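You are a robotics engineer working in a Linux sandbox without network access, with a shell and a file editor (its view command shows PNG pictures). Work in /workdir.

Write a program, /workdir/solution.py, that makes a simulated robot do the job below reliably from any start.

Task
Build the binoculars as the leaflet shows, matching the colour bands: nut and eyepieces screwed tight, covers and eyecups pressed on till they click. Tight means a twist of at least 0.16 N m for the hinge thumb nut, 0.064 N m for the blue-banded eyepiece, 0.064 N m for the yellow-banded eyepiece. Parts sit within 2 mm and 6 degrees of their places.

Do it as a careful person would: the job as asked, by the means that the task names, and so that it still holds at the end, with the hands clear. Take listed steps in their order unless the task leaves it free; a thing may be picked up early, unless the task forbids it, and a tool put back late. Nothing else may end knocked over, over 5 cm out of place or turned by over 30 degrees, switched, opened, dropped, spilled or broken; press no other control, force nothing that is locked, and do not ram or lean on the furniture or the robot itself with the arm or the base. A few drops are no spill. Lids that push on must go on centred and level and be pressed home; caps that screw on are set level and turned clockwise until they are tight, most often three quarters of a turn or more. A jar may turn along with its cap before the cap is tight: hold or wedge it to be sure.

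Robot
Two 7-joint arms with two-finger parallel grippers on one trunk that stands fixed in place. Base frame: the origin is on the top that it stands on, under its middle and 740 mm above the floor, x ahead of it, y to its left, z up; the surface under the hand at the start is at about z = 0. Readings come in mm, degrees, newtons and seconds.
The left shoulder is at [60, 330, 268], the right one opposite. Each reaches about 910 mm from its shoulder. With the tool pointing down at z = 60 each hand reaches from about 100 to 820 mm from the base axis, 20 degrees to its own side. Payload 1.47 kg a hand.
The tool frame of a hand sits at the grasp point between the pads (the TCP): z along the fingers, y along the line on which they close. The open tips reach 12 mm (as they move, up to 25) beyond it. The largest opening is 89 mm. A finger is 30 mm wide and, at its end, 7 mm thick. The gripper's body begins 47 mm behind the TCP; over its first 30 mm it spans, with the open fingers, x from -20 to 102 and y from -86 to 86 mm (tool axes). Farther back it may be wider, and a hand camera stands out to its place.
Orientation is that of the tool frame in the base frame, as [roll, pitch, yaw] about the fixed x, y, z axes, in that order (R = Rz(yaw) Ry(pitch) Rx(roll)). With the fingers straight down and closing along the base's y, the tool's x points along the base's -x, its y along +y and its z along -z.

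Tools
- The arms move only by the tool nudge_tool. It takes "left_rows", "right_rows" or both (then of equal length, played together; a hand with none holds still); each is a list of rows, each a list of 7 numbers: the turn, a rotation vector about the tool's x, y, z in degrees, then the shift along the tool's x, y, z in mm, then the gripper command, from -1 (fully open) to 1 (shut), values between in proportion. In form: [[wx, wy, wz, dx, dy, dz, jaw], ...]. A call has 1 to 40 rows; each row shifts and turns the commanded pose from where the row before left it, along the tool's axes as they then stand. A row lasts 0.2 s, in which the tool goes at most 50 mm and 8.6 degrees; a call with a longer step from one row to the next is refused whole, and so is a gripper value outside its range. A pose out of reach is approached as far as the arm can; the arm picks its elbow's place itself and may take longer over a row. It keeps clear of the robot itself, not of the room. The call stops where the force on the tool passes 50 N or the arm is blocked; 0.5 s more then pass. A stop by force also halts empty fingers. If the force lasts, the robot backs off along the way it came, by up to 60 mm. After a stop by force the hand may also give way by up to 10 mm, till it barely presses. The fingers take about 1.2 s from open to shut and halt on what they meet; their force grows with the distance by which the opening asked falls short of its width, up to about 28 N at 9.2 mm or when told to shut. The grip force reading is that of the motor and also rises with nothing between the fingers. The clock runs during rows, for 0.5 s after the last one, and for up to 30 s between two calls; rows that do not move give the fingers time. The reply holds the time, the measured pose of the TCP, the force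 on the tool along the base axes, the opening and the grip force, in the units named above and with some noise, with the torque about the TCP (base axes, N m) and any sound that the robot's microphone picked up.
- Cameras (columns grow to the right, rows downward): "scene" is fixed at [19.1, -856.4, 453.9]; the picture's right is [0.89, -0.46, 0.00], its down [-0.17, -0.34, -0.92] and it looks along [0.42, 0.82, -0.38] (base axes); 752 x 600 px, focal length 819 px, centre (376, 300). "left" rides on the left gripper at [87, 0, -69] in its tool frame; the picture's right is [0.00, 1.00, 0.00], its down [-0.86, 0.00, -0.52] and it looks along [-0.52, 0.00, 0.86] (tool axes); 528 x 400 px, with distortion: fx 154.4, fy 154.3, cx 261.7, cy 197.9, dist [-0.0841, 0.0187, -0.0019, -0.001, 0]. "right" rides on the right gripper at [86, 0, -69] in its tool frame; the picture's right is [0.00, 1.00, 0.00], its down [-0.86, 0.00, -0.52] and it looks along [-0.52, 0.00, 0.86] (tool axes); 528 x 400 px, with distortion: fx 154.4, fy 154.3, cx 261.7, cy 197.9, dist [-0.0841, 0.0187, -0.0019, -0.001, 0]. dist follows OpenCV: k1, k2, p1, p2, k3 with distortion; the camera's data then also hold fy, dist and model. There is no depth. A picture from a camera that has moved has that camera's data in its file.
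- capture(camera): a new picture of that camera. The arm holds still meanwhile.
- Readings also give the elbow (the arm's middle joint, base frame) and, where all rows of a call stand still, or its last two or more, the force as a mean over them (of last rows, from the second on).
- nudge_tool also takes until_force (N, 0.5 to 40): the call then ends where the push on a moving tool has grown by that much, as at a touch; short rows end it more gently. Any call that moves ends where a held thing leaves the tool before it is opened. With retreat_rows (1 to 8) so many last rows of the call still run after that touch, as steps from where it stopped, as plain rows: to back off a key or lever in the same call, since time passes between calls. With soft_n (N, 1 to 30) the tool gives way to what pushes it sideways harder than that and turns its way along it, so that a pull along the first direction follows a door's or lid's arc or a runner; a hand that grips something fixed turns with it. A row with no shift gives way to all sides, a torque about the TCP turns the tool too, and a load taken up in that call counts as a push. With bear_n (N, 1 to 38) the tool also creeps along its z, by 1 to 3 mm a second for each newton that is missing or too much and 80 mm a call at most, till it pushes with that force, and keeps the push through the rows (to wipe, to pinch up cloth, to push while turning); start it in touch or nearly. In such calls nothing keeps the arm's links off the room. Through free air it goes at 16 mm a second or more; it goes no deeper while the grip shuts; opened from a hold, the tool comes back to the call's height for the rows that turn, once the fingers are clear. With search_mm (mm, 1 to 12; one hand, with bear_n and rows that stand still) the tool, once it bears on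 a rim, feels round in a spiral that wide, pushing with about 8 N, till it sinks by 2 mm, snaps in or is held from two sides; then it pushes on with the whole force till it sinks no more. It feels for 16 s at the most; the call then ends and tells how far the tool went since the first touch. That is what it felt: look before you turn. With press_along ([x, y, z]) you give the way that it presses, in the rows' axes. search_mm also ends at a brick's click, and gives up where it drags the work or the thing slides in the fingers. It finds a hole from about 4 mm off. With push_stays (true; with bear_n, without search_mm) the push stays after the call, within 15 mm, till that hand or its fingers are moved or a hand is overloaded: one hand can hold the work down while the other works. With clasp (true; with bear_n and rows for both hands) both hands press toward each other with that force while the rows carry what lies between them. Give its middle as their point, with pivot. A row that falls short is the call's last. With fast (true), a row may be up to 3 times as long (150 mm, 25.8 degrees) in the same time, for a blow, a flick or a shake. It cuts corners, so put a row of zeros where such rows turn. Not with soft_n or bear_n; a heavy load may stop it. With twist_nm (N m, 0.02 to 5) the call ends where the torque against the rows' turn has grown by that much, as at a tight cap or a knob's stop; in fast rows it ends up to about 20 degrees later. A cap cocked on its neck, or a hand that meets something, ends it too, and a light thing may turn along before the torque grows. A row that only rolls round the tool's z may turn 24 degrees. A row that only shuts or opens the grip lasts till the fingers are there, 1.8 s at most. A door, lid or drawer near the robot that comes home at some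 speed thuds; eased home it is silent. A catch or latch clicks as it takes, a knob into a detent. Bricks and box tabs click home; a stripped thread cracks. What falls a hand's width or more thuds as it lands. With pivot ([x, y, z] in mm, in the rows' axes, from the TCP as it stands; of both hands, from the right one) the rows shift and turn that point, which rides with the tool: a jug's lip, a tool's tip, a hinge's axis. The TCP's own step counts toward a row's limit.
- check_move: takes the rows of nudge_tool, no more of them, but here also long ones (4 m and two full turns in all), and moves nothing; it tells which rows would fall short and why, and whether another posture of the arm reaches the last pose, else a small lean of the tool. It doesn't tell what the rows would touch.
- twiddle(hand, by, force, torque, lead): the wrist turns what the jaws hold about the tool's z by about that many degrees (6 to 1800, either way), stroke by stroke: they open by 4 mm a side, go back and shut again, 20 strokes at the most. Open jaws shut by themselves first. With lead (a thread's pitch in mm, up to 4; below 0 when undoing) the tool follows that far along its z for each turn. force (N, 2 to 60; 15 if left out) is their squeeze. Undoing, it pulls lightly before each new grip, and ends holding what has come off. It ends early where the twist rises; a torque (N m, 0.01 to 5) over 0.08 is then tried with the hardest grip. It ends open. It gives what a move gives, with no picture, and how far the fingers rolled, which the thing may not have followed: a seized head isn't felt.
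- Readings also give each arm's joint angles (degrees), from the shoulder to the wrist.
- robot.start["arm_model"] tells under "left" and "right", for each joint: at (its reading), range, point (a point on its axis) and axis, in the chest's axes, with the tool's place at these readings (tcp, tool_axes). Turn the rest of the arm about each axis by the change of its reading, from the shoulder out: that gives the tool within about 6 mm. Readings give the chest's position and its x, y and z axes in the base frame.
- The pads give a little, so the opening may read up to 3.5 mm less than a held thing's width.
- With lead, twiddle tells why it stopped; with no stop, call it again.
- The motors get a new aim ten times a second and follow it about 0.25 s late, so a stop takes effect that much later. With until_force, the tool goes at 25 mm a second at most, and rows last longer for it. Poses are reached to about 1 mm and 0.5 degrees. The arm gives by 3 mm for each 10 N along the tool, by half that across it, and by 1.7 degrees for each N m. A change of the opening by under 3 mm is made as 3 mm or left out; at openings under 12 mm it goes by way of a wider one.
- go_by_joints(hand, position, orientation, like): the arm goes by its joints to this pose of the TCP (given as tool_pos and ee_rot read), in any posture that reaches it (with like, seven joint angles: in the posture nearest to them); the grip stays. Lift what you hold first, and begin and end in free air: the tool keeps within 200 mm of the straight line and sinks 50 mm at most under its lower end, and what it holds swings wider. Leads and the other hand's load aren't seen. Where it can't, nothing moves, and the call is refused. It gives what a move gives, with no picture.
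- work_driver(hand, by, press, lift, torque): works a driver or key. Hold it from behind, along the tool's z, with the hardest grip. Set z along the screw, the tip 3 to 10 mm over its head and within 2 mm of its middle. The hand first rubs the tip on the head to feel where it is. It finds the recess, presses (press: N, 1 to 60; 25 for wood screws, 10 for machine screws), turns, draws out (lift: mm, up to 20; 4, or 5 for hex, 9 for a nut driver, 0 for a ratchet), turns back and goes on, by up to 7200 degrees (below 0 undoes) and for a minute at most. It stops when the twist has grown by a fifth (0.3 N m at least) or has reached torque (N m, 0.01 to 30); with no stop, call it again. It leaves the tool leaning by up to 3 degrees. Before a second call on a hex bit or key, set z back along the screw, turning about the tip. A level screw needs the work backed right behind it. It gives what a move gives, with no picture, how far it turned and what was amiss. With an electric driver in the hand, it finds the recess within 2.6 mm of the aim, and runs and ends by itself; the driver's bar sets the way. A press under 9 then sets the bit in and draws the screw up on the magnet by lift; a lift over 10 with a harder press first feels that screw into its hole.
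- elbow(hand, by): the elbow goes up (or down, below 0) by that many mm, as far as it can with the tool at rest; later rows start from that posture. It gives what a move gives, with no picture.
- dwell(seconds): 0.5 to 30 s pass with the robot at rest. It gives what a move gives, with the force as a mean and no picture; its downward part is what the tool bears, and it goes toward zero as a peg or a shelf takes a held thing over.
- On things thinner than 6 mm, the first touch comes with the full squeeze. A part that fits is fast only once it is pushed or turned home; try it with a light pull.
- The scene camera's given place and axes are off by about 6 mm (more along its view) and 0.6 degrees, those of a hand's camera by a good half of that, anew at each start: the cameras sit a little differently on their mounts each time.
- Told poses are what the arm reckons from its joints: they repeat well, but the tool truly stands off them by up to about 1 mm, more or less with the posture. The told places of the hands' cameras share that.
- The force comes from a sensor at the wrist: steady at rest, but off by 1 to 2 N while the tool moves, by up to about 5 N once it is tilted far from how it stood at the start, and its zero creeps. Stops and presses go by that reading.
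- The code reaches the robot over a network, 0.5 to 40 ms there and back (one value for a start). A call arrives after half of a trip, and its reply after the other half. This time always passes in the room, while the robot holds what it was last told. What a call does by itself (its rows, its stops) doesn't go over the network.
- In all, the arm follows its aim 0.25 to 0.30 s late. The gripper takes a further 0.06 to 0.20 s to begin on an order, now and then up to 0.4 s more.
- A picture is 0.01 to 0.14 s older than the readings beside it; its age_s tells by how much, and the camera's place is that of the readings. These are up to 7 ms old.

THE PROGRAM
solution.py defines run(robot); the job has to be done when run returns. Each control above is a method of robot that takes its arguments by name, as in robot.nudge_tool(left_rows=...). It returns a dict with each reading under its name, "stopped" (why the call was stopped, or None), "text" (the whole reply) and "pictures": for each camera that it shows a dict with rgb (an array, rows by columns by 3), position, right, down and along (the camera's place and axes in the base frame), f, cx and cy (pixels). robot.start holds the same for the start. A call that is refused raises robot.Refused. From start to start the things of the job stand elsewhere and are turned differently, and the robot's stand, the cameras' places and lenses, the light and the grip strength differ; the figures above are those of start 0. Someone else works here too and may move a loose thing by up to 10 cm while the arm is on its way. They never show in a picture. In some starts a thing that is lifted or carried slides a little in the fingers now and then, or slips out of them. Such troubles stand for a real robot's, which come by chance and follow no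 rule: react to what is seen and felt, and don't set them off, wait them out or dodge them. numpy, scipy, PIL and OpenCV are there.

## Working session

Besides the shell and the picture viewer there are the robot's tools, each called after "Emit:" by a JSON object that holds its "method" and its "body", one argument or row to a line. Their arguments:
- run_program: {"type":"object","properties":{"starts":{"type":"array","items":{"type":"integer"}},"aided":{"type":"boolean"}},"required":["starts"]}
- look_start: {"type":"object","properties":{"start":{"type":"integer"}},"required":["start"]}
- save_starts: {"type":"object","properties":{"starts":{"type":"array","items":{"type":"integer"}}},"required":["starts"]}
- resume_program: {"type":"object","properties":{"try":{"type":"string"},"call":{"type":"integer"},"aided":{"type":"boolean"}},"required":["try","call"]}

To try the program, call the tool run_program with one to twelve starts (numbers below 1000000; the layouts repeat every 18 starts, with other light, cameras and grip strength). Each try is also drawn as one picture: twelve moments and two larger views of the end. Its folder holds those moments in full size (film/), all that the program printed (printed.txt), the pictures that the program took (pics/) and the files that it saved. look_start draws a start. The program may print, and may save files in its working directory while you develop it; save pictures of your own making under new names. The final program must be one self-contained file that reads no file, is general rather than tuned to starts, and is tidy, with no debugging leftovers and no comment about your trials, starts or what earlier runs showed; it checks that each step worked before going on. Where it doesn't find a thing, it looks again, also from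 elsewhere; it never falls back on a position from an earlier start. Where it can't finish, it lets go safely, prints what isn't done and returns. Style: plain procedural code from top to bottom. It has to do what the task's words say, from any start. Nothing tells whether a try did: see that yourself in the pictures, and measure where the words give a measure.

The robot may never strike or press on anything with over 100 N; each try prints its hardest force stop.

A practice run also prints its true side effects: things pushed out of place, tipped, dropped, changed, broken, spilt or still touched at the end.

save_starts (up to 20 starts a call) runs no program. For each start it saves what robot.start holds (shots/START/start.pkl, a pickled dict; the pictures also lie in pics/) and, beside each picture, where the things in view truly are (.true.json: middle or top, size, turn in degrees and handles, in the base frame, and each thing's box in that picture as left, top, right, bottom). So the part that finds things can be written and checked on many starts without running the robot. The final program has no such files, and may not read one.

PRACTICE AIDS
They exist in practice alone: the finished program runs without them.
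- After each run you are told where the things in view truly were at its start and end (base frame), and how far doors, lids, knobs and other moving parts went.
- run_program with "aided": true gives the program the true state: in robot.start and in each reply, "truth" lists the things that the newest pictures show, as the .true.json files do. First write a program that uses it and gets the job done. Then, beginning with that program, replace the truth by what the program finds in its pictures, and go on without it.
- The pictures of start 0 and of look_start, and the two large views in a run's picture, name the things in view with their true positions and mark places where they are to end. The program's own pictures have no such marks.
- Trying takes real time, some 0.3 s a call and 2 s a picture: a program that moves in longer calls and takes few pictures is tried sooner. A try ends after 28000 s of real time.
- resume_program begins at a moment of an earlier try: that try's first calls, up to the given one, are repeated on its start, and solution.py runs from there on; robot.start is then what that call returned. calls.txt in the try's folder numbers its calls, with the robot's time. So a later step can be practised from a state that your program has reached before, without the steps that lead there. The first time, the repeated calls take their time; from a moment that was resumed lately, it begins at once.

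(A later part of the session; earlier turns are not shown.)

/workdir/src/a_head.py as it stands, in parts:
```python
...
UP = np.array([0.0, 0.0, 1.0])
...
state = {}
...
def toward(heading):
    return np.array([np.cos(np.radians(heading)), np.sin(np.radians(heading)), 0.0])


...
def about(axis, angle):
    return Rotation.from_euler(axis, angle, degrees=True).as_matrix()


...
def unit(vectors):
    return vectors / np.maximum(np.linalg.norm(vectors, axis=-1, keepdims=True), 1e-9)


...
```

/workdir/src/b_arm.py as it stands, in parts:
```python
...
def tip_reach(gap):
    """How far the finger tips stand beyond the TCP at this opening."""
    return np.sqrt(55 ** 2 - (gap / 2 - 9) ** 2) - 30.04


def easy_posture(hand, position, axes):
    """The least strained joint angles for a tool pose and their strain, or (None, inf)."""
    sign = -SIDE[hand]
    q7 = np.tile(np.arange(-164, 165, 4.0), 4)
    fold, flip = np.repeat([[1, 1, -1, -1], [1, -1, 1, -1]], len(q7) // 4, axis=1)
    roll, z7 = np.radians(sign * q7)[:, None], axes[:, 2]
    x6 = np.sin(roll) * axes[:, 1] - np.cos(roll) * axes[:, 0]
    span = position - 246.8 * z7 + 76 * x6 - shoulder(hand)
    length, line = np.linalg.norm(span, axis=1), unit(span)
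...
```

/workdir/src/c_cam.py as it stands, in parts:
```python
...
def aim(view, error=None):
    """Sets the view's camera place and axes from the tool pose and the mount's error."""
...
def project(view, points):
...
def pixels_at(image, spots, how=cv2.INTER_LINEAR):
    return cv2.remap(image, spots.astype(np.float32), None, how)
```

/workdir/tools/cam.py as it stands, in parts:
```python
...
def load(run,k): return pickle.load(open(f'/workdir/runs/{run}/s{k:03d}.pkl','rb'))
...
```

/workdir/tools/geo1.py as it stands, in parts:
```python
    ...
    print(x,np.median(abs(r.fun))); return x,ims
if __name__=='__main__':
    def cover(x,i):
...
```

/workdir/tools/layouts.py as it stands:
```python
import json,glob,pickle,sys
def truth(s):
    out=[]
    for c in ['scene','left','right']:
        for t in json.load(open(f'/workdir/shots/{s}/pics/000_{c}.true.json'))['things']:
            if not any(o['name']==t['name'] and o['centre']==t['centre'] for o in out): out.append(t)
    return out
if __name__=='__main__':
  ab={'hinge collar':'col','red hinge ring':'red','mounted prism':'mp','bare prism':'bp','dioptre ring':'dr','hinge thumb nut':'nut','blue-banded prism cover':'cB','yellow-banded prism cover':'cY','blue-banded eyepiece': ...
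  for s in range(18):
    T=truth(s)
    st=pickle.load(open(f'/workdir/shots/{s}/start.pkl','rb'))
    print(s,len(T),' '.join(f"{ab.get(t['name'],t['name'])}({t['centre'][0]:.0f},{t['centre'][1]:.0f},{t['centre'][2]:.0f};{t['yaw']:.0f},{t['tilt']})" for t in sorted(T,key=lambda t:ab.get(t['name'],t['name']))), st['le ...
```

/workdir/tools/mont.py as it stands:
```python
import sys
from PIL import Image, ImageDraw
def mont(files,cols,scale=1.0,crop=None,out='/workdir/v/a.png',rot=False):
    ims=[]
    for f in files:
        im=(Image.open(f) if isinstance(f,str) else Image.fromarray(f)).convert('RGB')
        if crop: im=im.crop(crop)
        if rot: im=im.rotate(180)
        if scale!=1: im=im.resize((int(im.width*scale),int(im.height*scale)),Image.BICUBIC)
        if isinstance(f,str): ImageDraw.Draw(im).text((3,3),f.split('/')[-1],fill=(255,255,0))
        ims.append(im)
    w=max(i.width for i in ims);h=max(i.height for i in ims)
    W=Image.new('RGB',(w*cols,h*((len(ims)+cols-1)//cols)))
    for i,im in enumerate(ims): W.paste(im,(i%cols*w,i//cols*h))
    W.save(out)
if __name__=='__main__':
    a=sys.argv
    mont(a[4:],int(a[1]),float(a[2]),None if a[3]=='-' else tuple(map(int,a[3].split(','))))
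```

```bash
cd /workdir
cat > tools/db.py <<'EOF'
import sys,glob,pickle,numpy as np; sys.path.insert(0,'/workdir/tools')
from layouts import truth
from mont import mont
np.set_printoptions(precision=2,suppress=True,linewidth=170)
AB={'hinge collar':'collar','red hinge ring':'red ring','mounted prism':'mounted prism','bare prism':'bare prism','dioptre ring':'dioptre ring','hinge thumb nut':'nut','blue-banded prism cover':'blue cover','yellow-banded prism cover':'yellow cover','blue-banded eyepiece':'blue eyepiece','yellow-banded eyepiece':'yellow eyepiece','rubber eyecup':'eyecup'}
BODY=np.array([(316,-50),(316,0),(316,-50),(316,50),(316,-50),(316,-100),(266,0),(216,0),(216,100),(316,-50),(316,-50),(266,-50),(316,150),(316,50),(316,50),(266,50),(266,100),(316,50)],float)
LEAF={1:(601,58,-90),2:(608,-139,-85),3:(636,-15,-94),4:(614,-25,-94),5:(616,-149,-91),7:(520,-66,-96),8:(506,33,-93),9:(639,-17,-91),10:(635,-120,-92),11:(584,-75,-94),12:(629,182,-86),14:(620,36,-87),15:(577,111,-84),16:(585,97,-94)}
def conv(t):
    k=AB[t['name']]; return (k,t['centre'][0],t['centre'][1],t['yaw']+(-22 if 'cover' in k else 180 if 'eyepiece' in k else 0))
TRUTH=[[conv(t) for t in truth(s) if t['name'] in AB] for s in range(18)]
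TRUTH[11].append(('bare prism',48,103,39))
def big(o):
    if isinstance(o,dict): return {k:(v.astype(np.float32) if k=='rgb' else big(v)) for k,v in o.items()}
    if isinstance(o,list): return [big(v) for v in o]
    return o
def data(L): return big(pickle.load(open(glob.glob(f'/workdir/runs/01[78]_start{108+L}/data.pkl')[0],'rb')))
def lib(*names):
    import types; m=types.ModuleType('s'); src=''.join(open(f).read() for f in sorted(glob.glob('/workdir/src/*.py')) if not names or f.split('/')[-1][0] in names); open('/tmp/lib_s.py','w').write(src); exec(compile(src,'/tmp/lib_s.py','exec'),m.__dict__); return m
def u8(a): return np.clip(a,0,255).astype(np.uint8)
EOF
python3 -c "
import sys; sys.path.insert(0,'tools')
from db import *
print([len(t) for t in TRUTH])
ims=[]
for L in (0,3,6,9,12,15):
    d=data(L)
    ims+=[u8(d['cal']['left'][k]['rgb']) for k in (0,1)]+[u8(d['cal']['right'][k]['rgb']) for k in (2,3)]
mont(ims,4,1.5,crop=(110,0,420,215))
"
```

```text
[15, 15, 15, 15, 15, 15, 15, 15, 15, 15, 15, 15, 15, 15, 15, 15, 15, 15]
```

View /workdir/v/a.png

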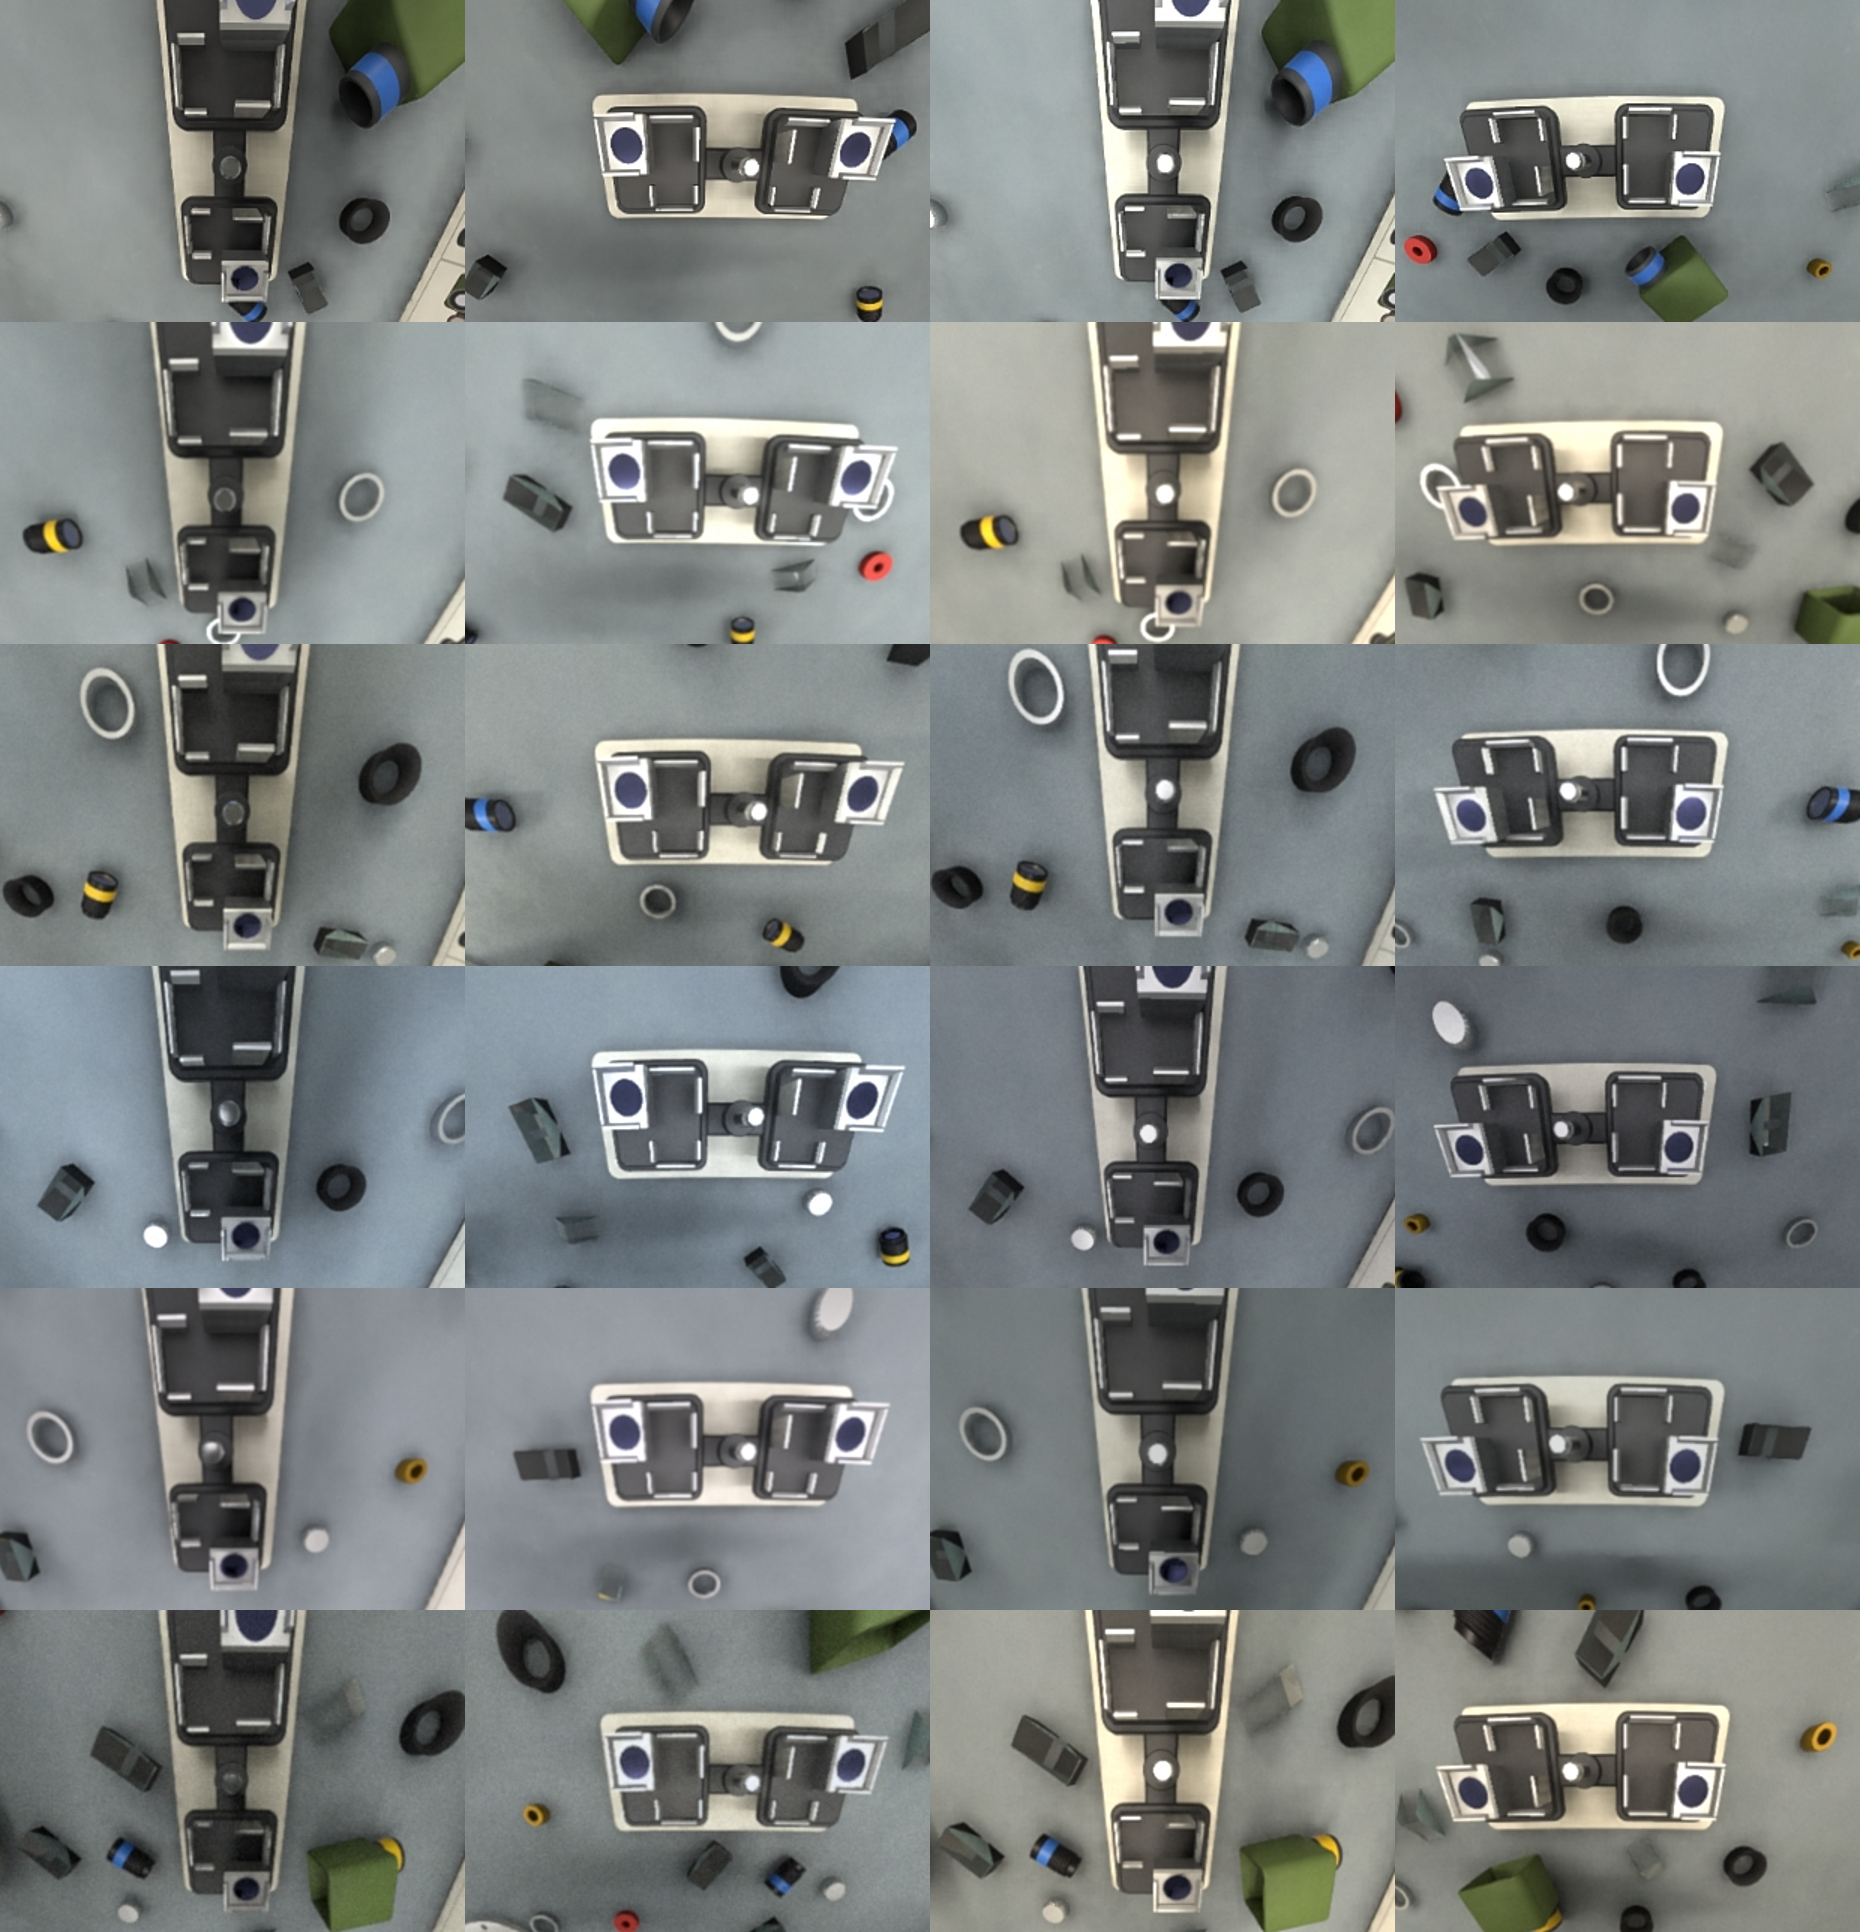

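```bash
cd /workdir; cat > tools/cal3.py <<'EOF'
from db import *; import cv2
s=lib('a','b','c')
from scipy.optimize import least_squares
from scipy.ndimage import gaussian_filter1d as G
def seg(a,b,n):
    a=np.array(a,float);b=np.array(b,float); t=np.linspace(0,1,n)[:,None]; return a+(b-a)*t,np.tile((b-a)/np.linalg.norm(b-a),(n,1))
def circ(c,r,n):
    a=np.arange(n)*2*np.pi/n; return np.array(c)+r*np.c_[np.cos(a),np.sin(a),0*a],np.c_[-np.sin(a),np.cos(a),0*a]
def rev(e,f=True): return (e[0],-e[1]) if f else e
def cat(L): return np.vstack([l[0] for l in L]),np.vstack([l[1] for l in L])
names='lx ly lr dx dz dy px0 px1 pz tip fx0 fx1 fy ft'.split()
g0=np.array([9.1,57.6,7.8,29.5,55.8,17,44.5,-42.7,9,9.9,-14.1,15,0,7.4])
def body(g):
    L=[circ([g[0],k*g[1],83],g[2],24) for k in(1,-1)]
    L+=[seg([g[3],a,g[4]],[g[3],b,g[4]],6) for a,b in((24,40),(-40,-24))]+[seg([-g[3],a,g[4]],[-g[3],b,g[4]],10) for a,b in((62,24),(-24,-62))]
    for k in(1,-1): L+=[seg([-k*a,k*g[5],g[4]],[-k*b,k*g[5],g[4]],4) for a,b in((23,16),(-16,-23))]
    return cat(L)
def plate(g): return cat([seg([g[6],60,g[8]],[g[6],-60,g[8]],16),seg([g[7],-60,g[8]],[g[7],60,g[8]],16)])
def fingers(g,gap):
    L=[];h=gap/2+g[12];t=g[9]
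    for k in(1,-1): L+=[rev(e,k>0) for e in [seg([g[10],k*h,t-25],[g[10],k*h,t-6],10),seg([g[10]+5,k*h,t],[g[11]-5,k*h,t],12),seg([g[11],k*(h+1.5),t],[g[11],k*(h+g[13]-1.5),t],6),seg([g[11],k*(h+g[13]),t-4],[g[11],k*(h+g[13]),t-10],6)]]
    return cat(L)
def hits(v,P,T,reach):
    uv=s.project(v,P); t=s.project(v,P+.1*T)-uv; n=s.unit(np.c_[-t[:,1],t[:,0]])
    q=np.arange(-reach-2,reach+2.01,.1); g=s.pixels_at(v['rgb'],uv[:,None]+q[None,:,None]*n[:,None],cv2.INTER_CUBIC)[...,:2].mean(2)
    d=G(g,7,axis=1,order=1)[:,20:-20]*10; k=d.argmax(1); ok=(d.max(1)>3)&(k>0)&(k<d.shape[1]-1)&(uv[:,1]>10)
    return uv+q[20:-20][k][:,None]*n,n,ok
def pts(x,g,v,kind):
    if kind: P,T=fingers(g,v['gap']); return P@v['axes'].T+v['position'],T@v['axes'].T
    R=s.about('z',x[9]); P,T=body(g); P2,T2=plate(g)
    return np.vstack([P@R.T+x[6:9],P2+x[6:9]+[x[10],0,0]]),np.vstack([T@R.T,T2])
def resid(x,g,obs):
    o=[(((s.project(s.aim(v,x[:6]),pts(x,g,v,kind)[0])-uv)*n).sum(1)+x[11])[ok]*(1.5 if kind else 1) for v,kind,(uv,n,ok) in obs]
    return np.r_[np.concatenate(o),x[:6]*[.05,.05,.02,.5,.5,.5],x[8]*.3,x[10]*.3,x[11]*.5]
def setup(L,h):
    d=data(L); s.state['mount']=d['mount']; V=d['cal'][h]
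    own=[v for v in d['views'] if v['hand']==h]; F=dict(own[0]); F['rgb']=np.median([v['rgb'] for v in own+V],axis=0).astype(np.float32)
    return d,V,F
if __name__=='__main__':
  g=g0.copy(); X={}; cases=[(L,h) for L in range(18) for h in('left','right')]; D={}
  for c in cases:
      d,V,F=setup(*c); D[c]=(d['mount'],V,F); x=np.r_[np.zeros(6),d['body'],0,0,0]
      P,T=pts(x,g,F,1); gr=cv2.GaussianBlur(F['rgb'].mean(2),(0,0),1); best=[]
      s.aim(F,np.zeros(6)); t=s.project(F,P+.1*T)-s.project(F,P); n=s.unit(np.c_[-t[:,1],t[:,0]])
      E=np.stack(np.meshgrid(np.arange(-7,7.1,1),np.arange(-7,7.1,1),np.arange(-16,16.1,2)),-1).reshape(-1,3)
      uv=s.project(F,P[None]-(E@F['frame'])[:,None]); sc=np.minimum(s.pixels_at(gr,uv+1.5*n)-s.pixels_at(gr,uv-1.5*n),40).mean(1); x[:3]=E[sc.argmax()]; X[c]=x
      for reach in(7,4): 
          obs=[(v,k,hits(s.aim(v,x[:6]),*pts(x,g,v,k),2 if k else reach)) for v,k in[(v,0) for v in V]+[(F,1)]]
          x=least_squares(resid,x,args=(g,obs),loss='soft_l1',f_scale=.3,max_nfev=8).x
      X[c]=x
  for it in range(4):
      H=np.zeros((len(g),len(g)));b=np.zeros(len(g));rs={}
      for c in cases:
          s.state['mount'],V,F=D[c]; x=X[c]
          obs=[(v,k,hits(s.aim(v,x[:6]),*pts(x,g,v,k),1.5)) for v,k in[(v,0) for v in V]+[(F,1)]]
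          r=least_squares(resid,x,args=(g,obs),loss='soft_l1',f_scale=.3,max_nfev=6); x=X[c]=r.x; f=resid(x,g,obs); w=(1+(f/.3)**2)**-.25
          Jx=np.array([resid(x+1e-4*e,g,obs)-f for e in np.eye(len(x))]).T*1e4*w[:,None]; Jg=np.array([resid(x,g+1e-4*e,obs)-f for e in np.eye(len(g))]).T*1e4*w[:,None]
          Jr=Jg-Jx@np.linalg.lstsq(Jx,Jg,rcond=None)[0]; H+=Jr.T@Jr; b+=Jr.T@(f*w); rs[c]=(np.median(abs(f)),len(f))
      g-=np.linalg.solve(H+np.eye(len(g))*.05,b); print(dict(zip(names,np.round(g,2).tolist())))
  A=np.array([X[c] for c in cases]); A[:,6:8]-=np.repeat(BODY,2,axis=0)
  for c,a in zip(cases,A): print(c[0],c[1][0],a,np.round(rs[c],2))
  print(A.mean(0),A.std(0)); pickle.dump((X,g),open('/workdir/v/cal3.pkl','wb'))
EOF
cd tools; time python3 cal3.py
```

```text
{'lx': 9.09, 'ly': 57.6, 'lr': 7.79, 'dx': 30.03, 'dz': 53.21, 'dy': 16.95, 'px0': 44.65, 'px1': -42.71, 'pz': 8.43, 'tip': 11.21, 'fx0': -15.23, 'fx1': 14.28, 'fy': 0.5, 'ft': 7.61}
{'lx': 9.09, 'ly': 57.6, 'lr': 7.75, 'dx': 30.22, 'dz': 52.02, 'dy': 17.0, 'px0': 44.78, 'px1': -42.81, 'pz': 8.09, 'tip': 11.67, 'fx0': -15.71, 'fx1': 13.88, 'fy': 0.75, 'ft': 7.62}
{'lx': 9.1, 'ly': 57.6, 'lr': 7.74, 'dx': 30.28, 'dz': 51.64, 'dy': 17.01, 'px0': 44.83, 'px1': -42.83, 'pz': 8.01, 'tip': 11.7, 'fx0': -15.72, 'fx1': 13.86, 'fy': 0.77, 'ft': 7.6}
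{'lx': 9.1, 'ly': 57.6, 'lr': 7.73, 'dx': 30.3, 'dz': 51.52, 'dy': 17.01, 'px0': 44.85, 'px1': -42.83, 'pz': 7.99, 'tip': 11.7, 'fx0': -15.71, 'fx1': 13.87, 'fy': 0.77, 'ft': 7.6}
0 l [-0.55 -1.19 -3.87  0.15 -0.2   0.17  0.84 -0.38  1.02  0.04  0.06  0.17] [  0.12 543.  ]
0 r [-1.85  1.62 -2.71 -0.19  0.29  0.01 -0.42  0.15 -0.05  0.02 -0.17  0.16] [  0.14 541.  ]
1 l [-0.03  0.3  -1.85 -0.07  0.03  0.21  0.03 -0.4   1.03  0.03  0.15  0.02] [  0.13 539.  ]
1 r [-0.16 -0.38 -2.74 -0.07 -0.26 -0.09  0.3  -0.02  0.13 -0.04  0.02  0.05] [  0.07 544.  ]
2 l [ 1.63  2.33  1.9   0.29 -0.05 -0.3   0.01  1.04 -0.04  0.11  0.    0.09] [  0.11 537.  ]
2 r [-1.28  2.21 -9.48  0.1  -0.05 -0.34 -0.01  0.09 -0.14  0.03  0.04 -0.09] [  0.12 551.  ]
3 l [ 1.96 -4.58 -1.04  0.37 -0.34  0.11 -0.09  0.19  0.28 -0.06  0.33 -0.05] [  0.25 545.  ]
3 r [-2.39 -2.67 -2.47  0.34 -0.03  0.02  0.36  0.39  0.34 -0.04  0.01 -0.1 ] [  0.12 542.  ]
4 l [ 3.57  0.71  1.99  0.2  -0.35  0.42  0.66 -0.06  0.5   0.08  0.18  0.17] [  0.15 528.  ]
4 r [ 2.68  1.34  5.1   0.32  0.26 -0.06  0.05  0.31  0.18 -0.02  0.13  0.14] [  0.14 516.  ]
5 l [ 0.13 -1.24 -4.37  0.11  0.   -0.12 -0.13  0.03 -0.27  0.03 -0.04  0.18] [  0.12 546.  ]
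5 r [-2.07 -3.02 -0.39 -0.1  -0.37 -0.07  0.22 -0.14  0.08 -0.05 -0.03  0.16] [  0.09 537.  ]
6 l [-2.02 -2.69 -0.84 -0.1   0.04 -0.11  0.16 -0.4   0.39 -0.01  0.08  0.04] [  0.15 539.  ]
6 r [-2.27  5.46  3.04  0.1   0.02  0.05  0.19 -0.15 -0.11  0.01  0.06  0.08] [  0.12 537.  ]
7 l [ 1.39 -0.56  0.75 -0.27 -0.34 -0.06 -0.15  0.4   0.34  0.14 -0.04 -0.04] [  0.15 539.  ]
7 r [ 1.5  -0.54  3.39  0.41  0.09  0.06 -0.18  0.1   0.25  0.03  0.02  0.1 ] [  0.11 538.  ]
8 l [-2.5   0.7  -0.59 -0.03  0.2  -0.05 -0.43  0.1  -0.02 -0.06 -0.12 -0.12] [  0.16 539.  ]
8 r [ 3.6  -2.47  3.67  0.31 -0.03  0.05  0.38  0.55  0.49 -0.04 -0.08  0.05] [  0.14 538.  ]
9 l [-0.48  2.4   1.78  0.03  0.17 -0.41 -0.17  0.1  -0.01  0.04 -0.09  0.11] [  0.12 537.  ]
9 r [ 2.43  0.19 -4.08  0.21 -0.1   0.12 -1.09 -0.56 -1.18  0.06 -0.24  0.1 ] [  0.11 549.  ]
10 l [ 0.12 -0.57 -8.02  0.34  0.05 -0.12 -0.36  0.41 -0.04 -0.06  0.08  0.17] [  0.12 553.  ]
10 r [ 3.49  1.56 -0.12 -0.18 -0.07 -0.12  0.2  -0.08 -0.3  -0.03 -0.01  0.07] [  0.11 539.  ]
11 l [ 0.25  1.71 -2.84  0.23 -0.14 -0.31 -0.42  0.31 -0.18 -0.   -0.07  0.07] [  0.11 539.  ]
11 r [-0.81  0.24 -5.72  0.09 -0.09  0.19 -0.01  0.02 -0.34  0.01 -0.04 -0.13] [  0.14 552.  ]
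12 l [ 2.2   1.37 -1.85  0.06 -0.12 -0.47 -0.54  0.64 -0.38  0.07 -0.03 -0.02] [  0.12 535.  ]
12 r [-0.23 -2.49  3.25  0.29 -0.15  0.39  0.57  0.26  0.62 -0.14 -0.03  0.09] [  0.17 538.  ]
13 l [ 0.63  0.18  4.33 -0.16 -0.3   0.15 -0.14 -0.06  0.06  0.05 -0.05  0.02] [  0.12 536.  ]
13 r [ 1.15 -4.07 -0.99 -0.44  0.05 -0.16  0.07  0.31  0.04  0.01 -0.03  0.08] [  0.11 551.  ]
14 l [ 0.08  1.95  3.46  0.08 -0.03  0.23 -0.29  0.33  0.01  0.06 -0.01  0.19] [  0.11 535.  ]
14 r [ 0.66 -0.5  -8.22  0.36 -0.21 -0.41  0.13 -0.22 -0.27 -0.01  0.    0.16] [  0.14 557.  ]
15 l [ -1.72  -0.63 -10.21  -0.07   0.09  -0.18  -0.41  -0.12   0.02  -0.02  -0.07   0.  ] [  0.12 559.  ]
15 r [-1.99 -1.87  1.91  0.19 -0.03 -0.   -0.75  0.4  -0.26  0.03 -0.09  0.08] [  0.11 538.  ]
16 l [ 2.05 -0.21  4.31  0.34  0.13  0.39 -0.34 -0.12  0.35 -0.    0.1   0.09] [  0.11 537.  ]
16 r [ 1.16  0.43  1.31  0.34 -0.02 -0.15  0.64  0.27 -0.02  0.01  0.2   0.1 ] [  0.16 537.  ]
17 l [-1.66 -0.48 -4.32  0.14 -0.02 -0.25 -0.07 -0.3   0.16 -0.05  0.    0.04] [  0.13 549.  ]
17 r [-1.27 -1.73  0.61  0.21 -0.11  0.01  0.01 -0.21 -0.18 -0.01 -0.04  0.15] [  0.09 537.  ]
[ 0.21 -0.2  -1.    0.11 -0.06 -0.03 -0.03  0.09  0.07  0.01  0.01  0.07] [1.79 2.01 3.97 0.21 0.17 0.22 0.39 0.33 0.39 0.05 0.11 0.09]
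real	0m33.780s
user	0m33.422s
sys	0m0.431s
```

```bash
cd /workdir
cat > src/d_map.py <<'EOF'

# ---------------------------------------------------------------- the table from above

MAP_STEP = 2.0
MAP_X = np.arange(-40.0, 720.0, MAP_STEP)
MAP_Y = np.arange(-640.0, 640.0, MAP_STEP)
MAP = np.stack(np.meshgrid(MAP_X, MAP_Y, [0.0], indexing="ij"), -1)[:, :, 0]
HAND_BLOCKS = [([-17, 0, -30], [17, 10, 1]), ([-20, 0, -47], [20, 36, -28])]


def open_picture(view):
    """Weights of the view's pixels: none on the hand itself, fading toward it and toward the border."""
    free = np.zeros(view["rgb"].shape[:2], np.uint8)
    free[2:280, 2:-2] = 1
    for side in (1, -1):
        for low, high in HAND_BLOCKS:
            corners = np.array(np.meshgrid(*zip(low, high)), float).reshape(3, -1).T
            corners[:, 1] = side * (corners[:, 1] + view["gap"] / 2 - 1)
            corners[corners[:, 2] > 0, 2] += tip_reach(view["gap"])
            spots = project(view, view["position"] + corners @ view["axes"].T)
            cv2.fillConvexPoly(free, cv2.convexHull(np.round(spots).astype(np.int32)), 0)
    return np.minimum(cv2.distanceTransform(free, cv2.DIST_L2, 3) / 15, 1)


def tones(rgb):
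    """Lightness, red against green and yellow against blue, on a logarithmic scale."""
    return np.log(np.maximum(rgb, 0) + 10) @ np.float32([[1 / 3, 1, 0.5], [1 / 3, -1, 0.5], [1 / 3, 0, -1]])


def table_tone(tone, weight):
    """The tone of the bare table at each cell, carried on under whatever lies on it."""
    level = np.median(tone[weight > 0.2 * weight.max()], axis=0)
    for spread, slack in ((40, 0.45), (20, 0.25), (14, 0.12)):
        off = abs(tone - level)
        bare = np.float32((off[..., 0] < slack) & (off[..., 1:].max(-1) < 0.09) & (weight > 0))[..., None]
        share = cv2.GaussianBlur(bare, (0, 0), spread)[..., None] + 0.03
        level = level + cv2.GaussianBlur((tone - level) * bare, (0, 0), spread) / share
    return level


def top_map(views, height=9.0):
    """Blends the views into a map of tones relative to the table's; also gives how well each cell is seen."""
    total, seen = np.zeros(MAP.shape, np.float32), np.zeros(MAP.shape[:2], np.float32)
    points = MAP + height * UP
    for view in views:
        spots, ray = project(aim(view), points), unit(points - view["eye"])
        weight = np.float32(pixels_at(open_picture(view), spots) * np.maximum(-ray[..., 2] - 0.55, 0) ** 4
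                            * np.clip((ray @ view["frame"][2] - 0.45) * 10, 0, 1))
        tone = tones(pixels_at(view["rgb"], spots))
        total += weight[..., None] * (tone - table_tone(tone, weight))
        seen += weight
    return total / (seen[..., None] + 1e-7), seen

EOF
cat > tools/map1.py <<'EOF'
from db import *; import cv2,time
s=lib('a','b','c','d'); X,g=pickle.load(open('/workdir/v/cal3.pkl','rb'))
def use(L):
    d=data(L); s.state['mount']=d['mount']; s.state['mount_error']={h:X[L,h][:6] for h in s.SIDE}; return d
def show(t): return u8(np.exp(t@np.linalg.inv(np.float32([[1/3,1,.5],[1/3,-1,.5],[1/3,0,-1]])))*138-10)
if __name__=='__main__':
    M=[]
    for L in range(18):
        d=use(L); t=time.time(); M.append(s.top_map(d['views']))
    print(time.time()-t); pickle.dump(M,open('/workdir/v/maps.pkl','wb'))
    mont([show(M[L][0])[::-1,::-1] for L in(0,3,5,7,8,11,12,13,16)],3,1)
    ims=[]
    for k in range(15):
        for L in range(18):
            kind,x,y,a=sorted(TRUTH[L])[k]; u=np.arange(-44,45,1.) * (1.3 if 'cover' in kind else .8)
            P=np.array([x,y,0])+u[:,None,None]*s.toward(a)*-1+u[None,:,None]*s.toward(a-90)
            ims.append(show(s.pixels_at(M[L][0],np.stack([(P[...,1]-s.MAP_Y[0])/2,(P[...,0]-s.MAP_X[0])/2],-1),cv2.INTER_CUBIC)))
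    mont(ims,18,1.15,out='/workdir/v/b.png')
EOF
cd tools; time python3 map1.py
```

```text
2.9514670372009277
real	0m58.778s
user	0m57.636s
sys	0m0.681s
```

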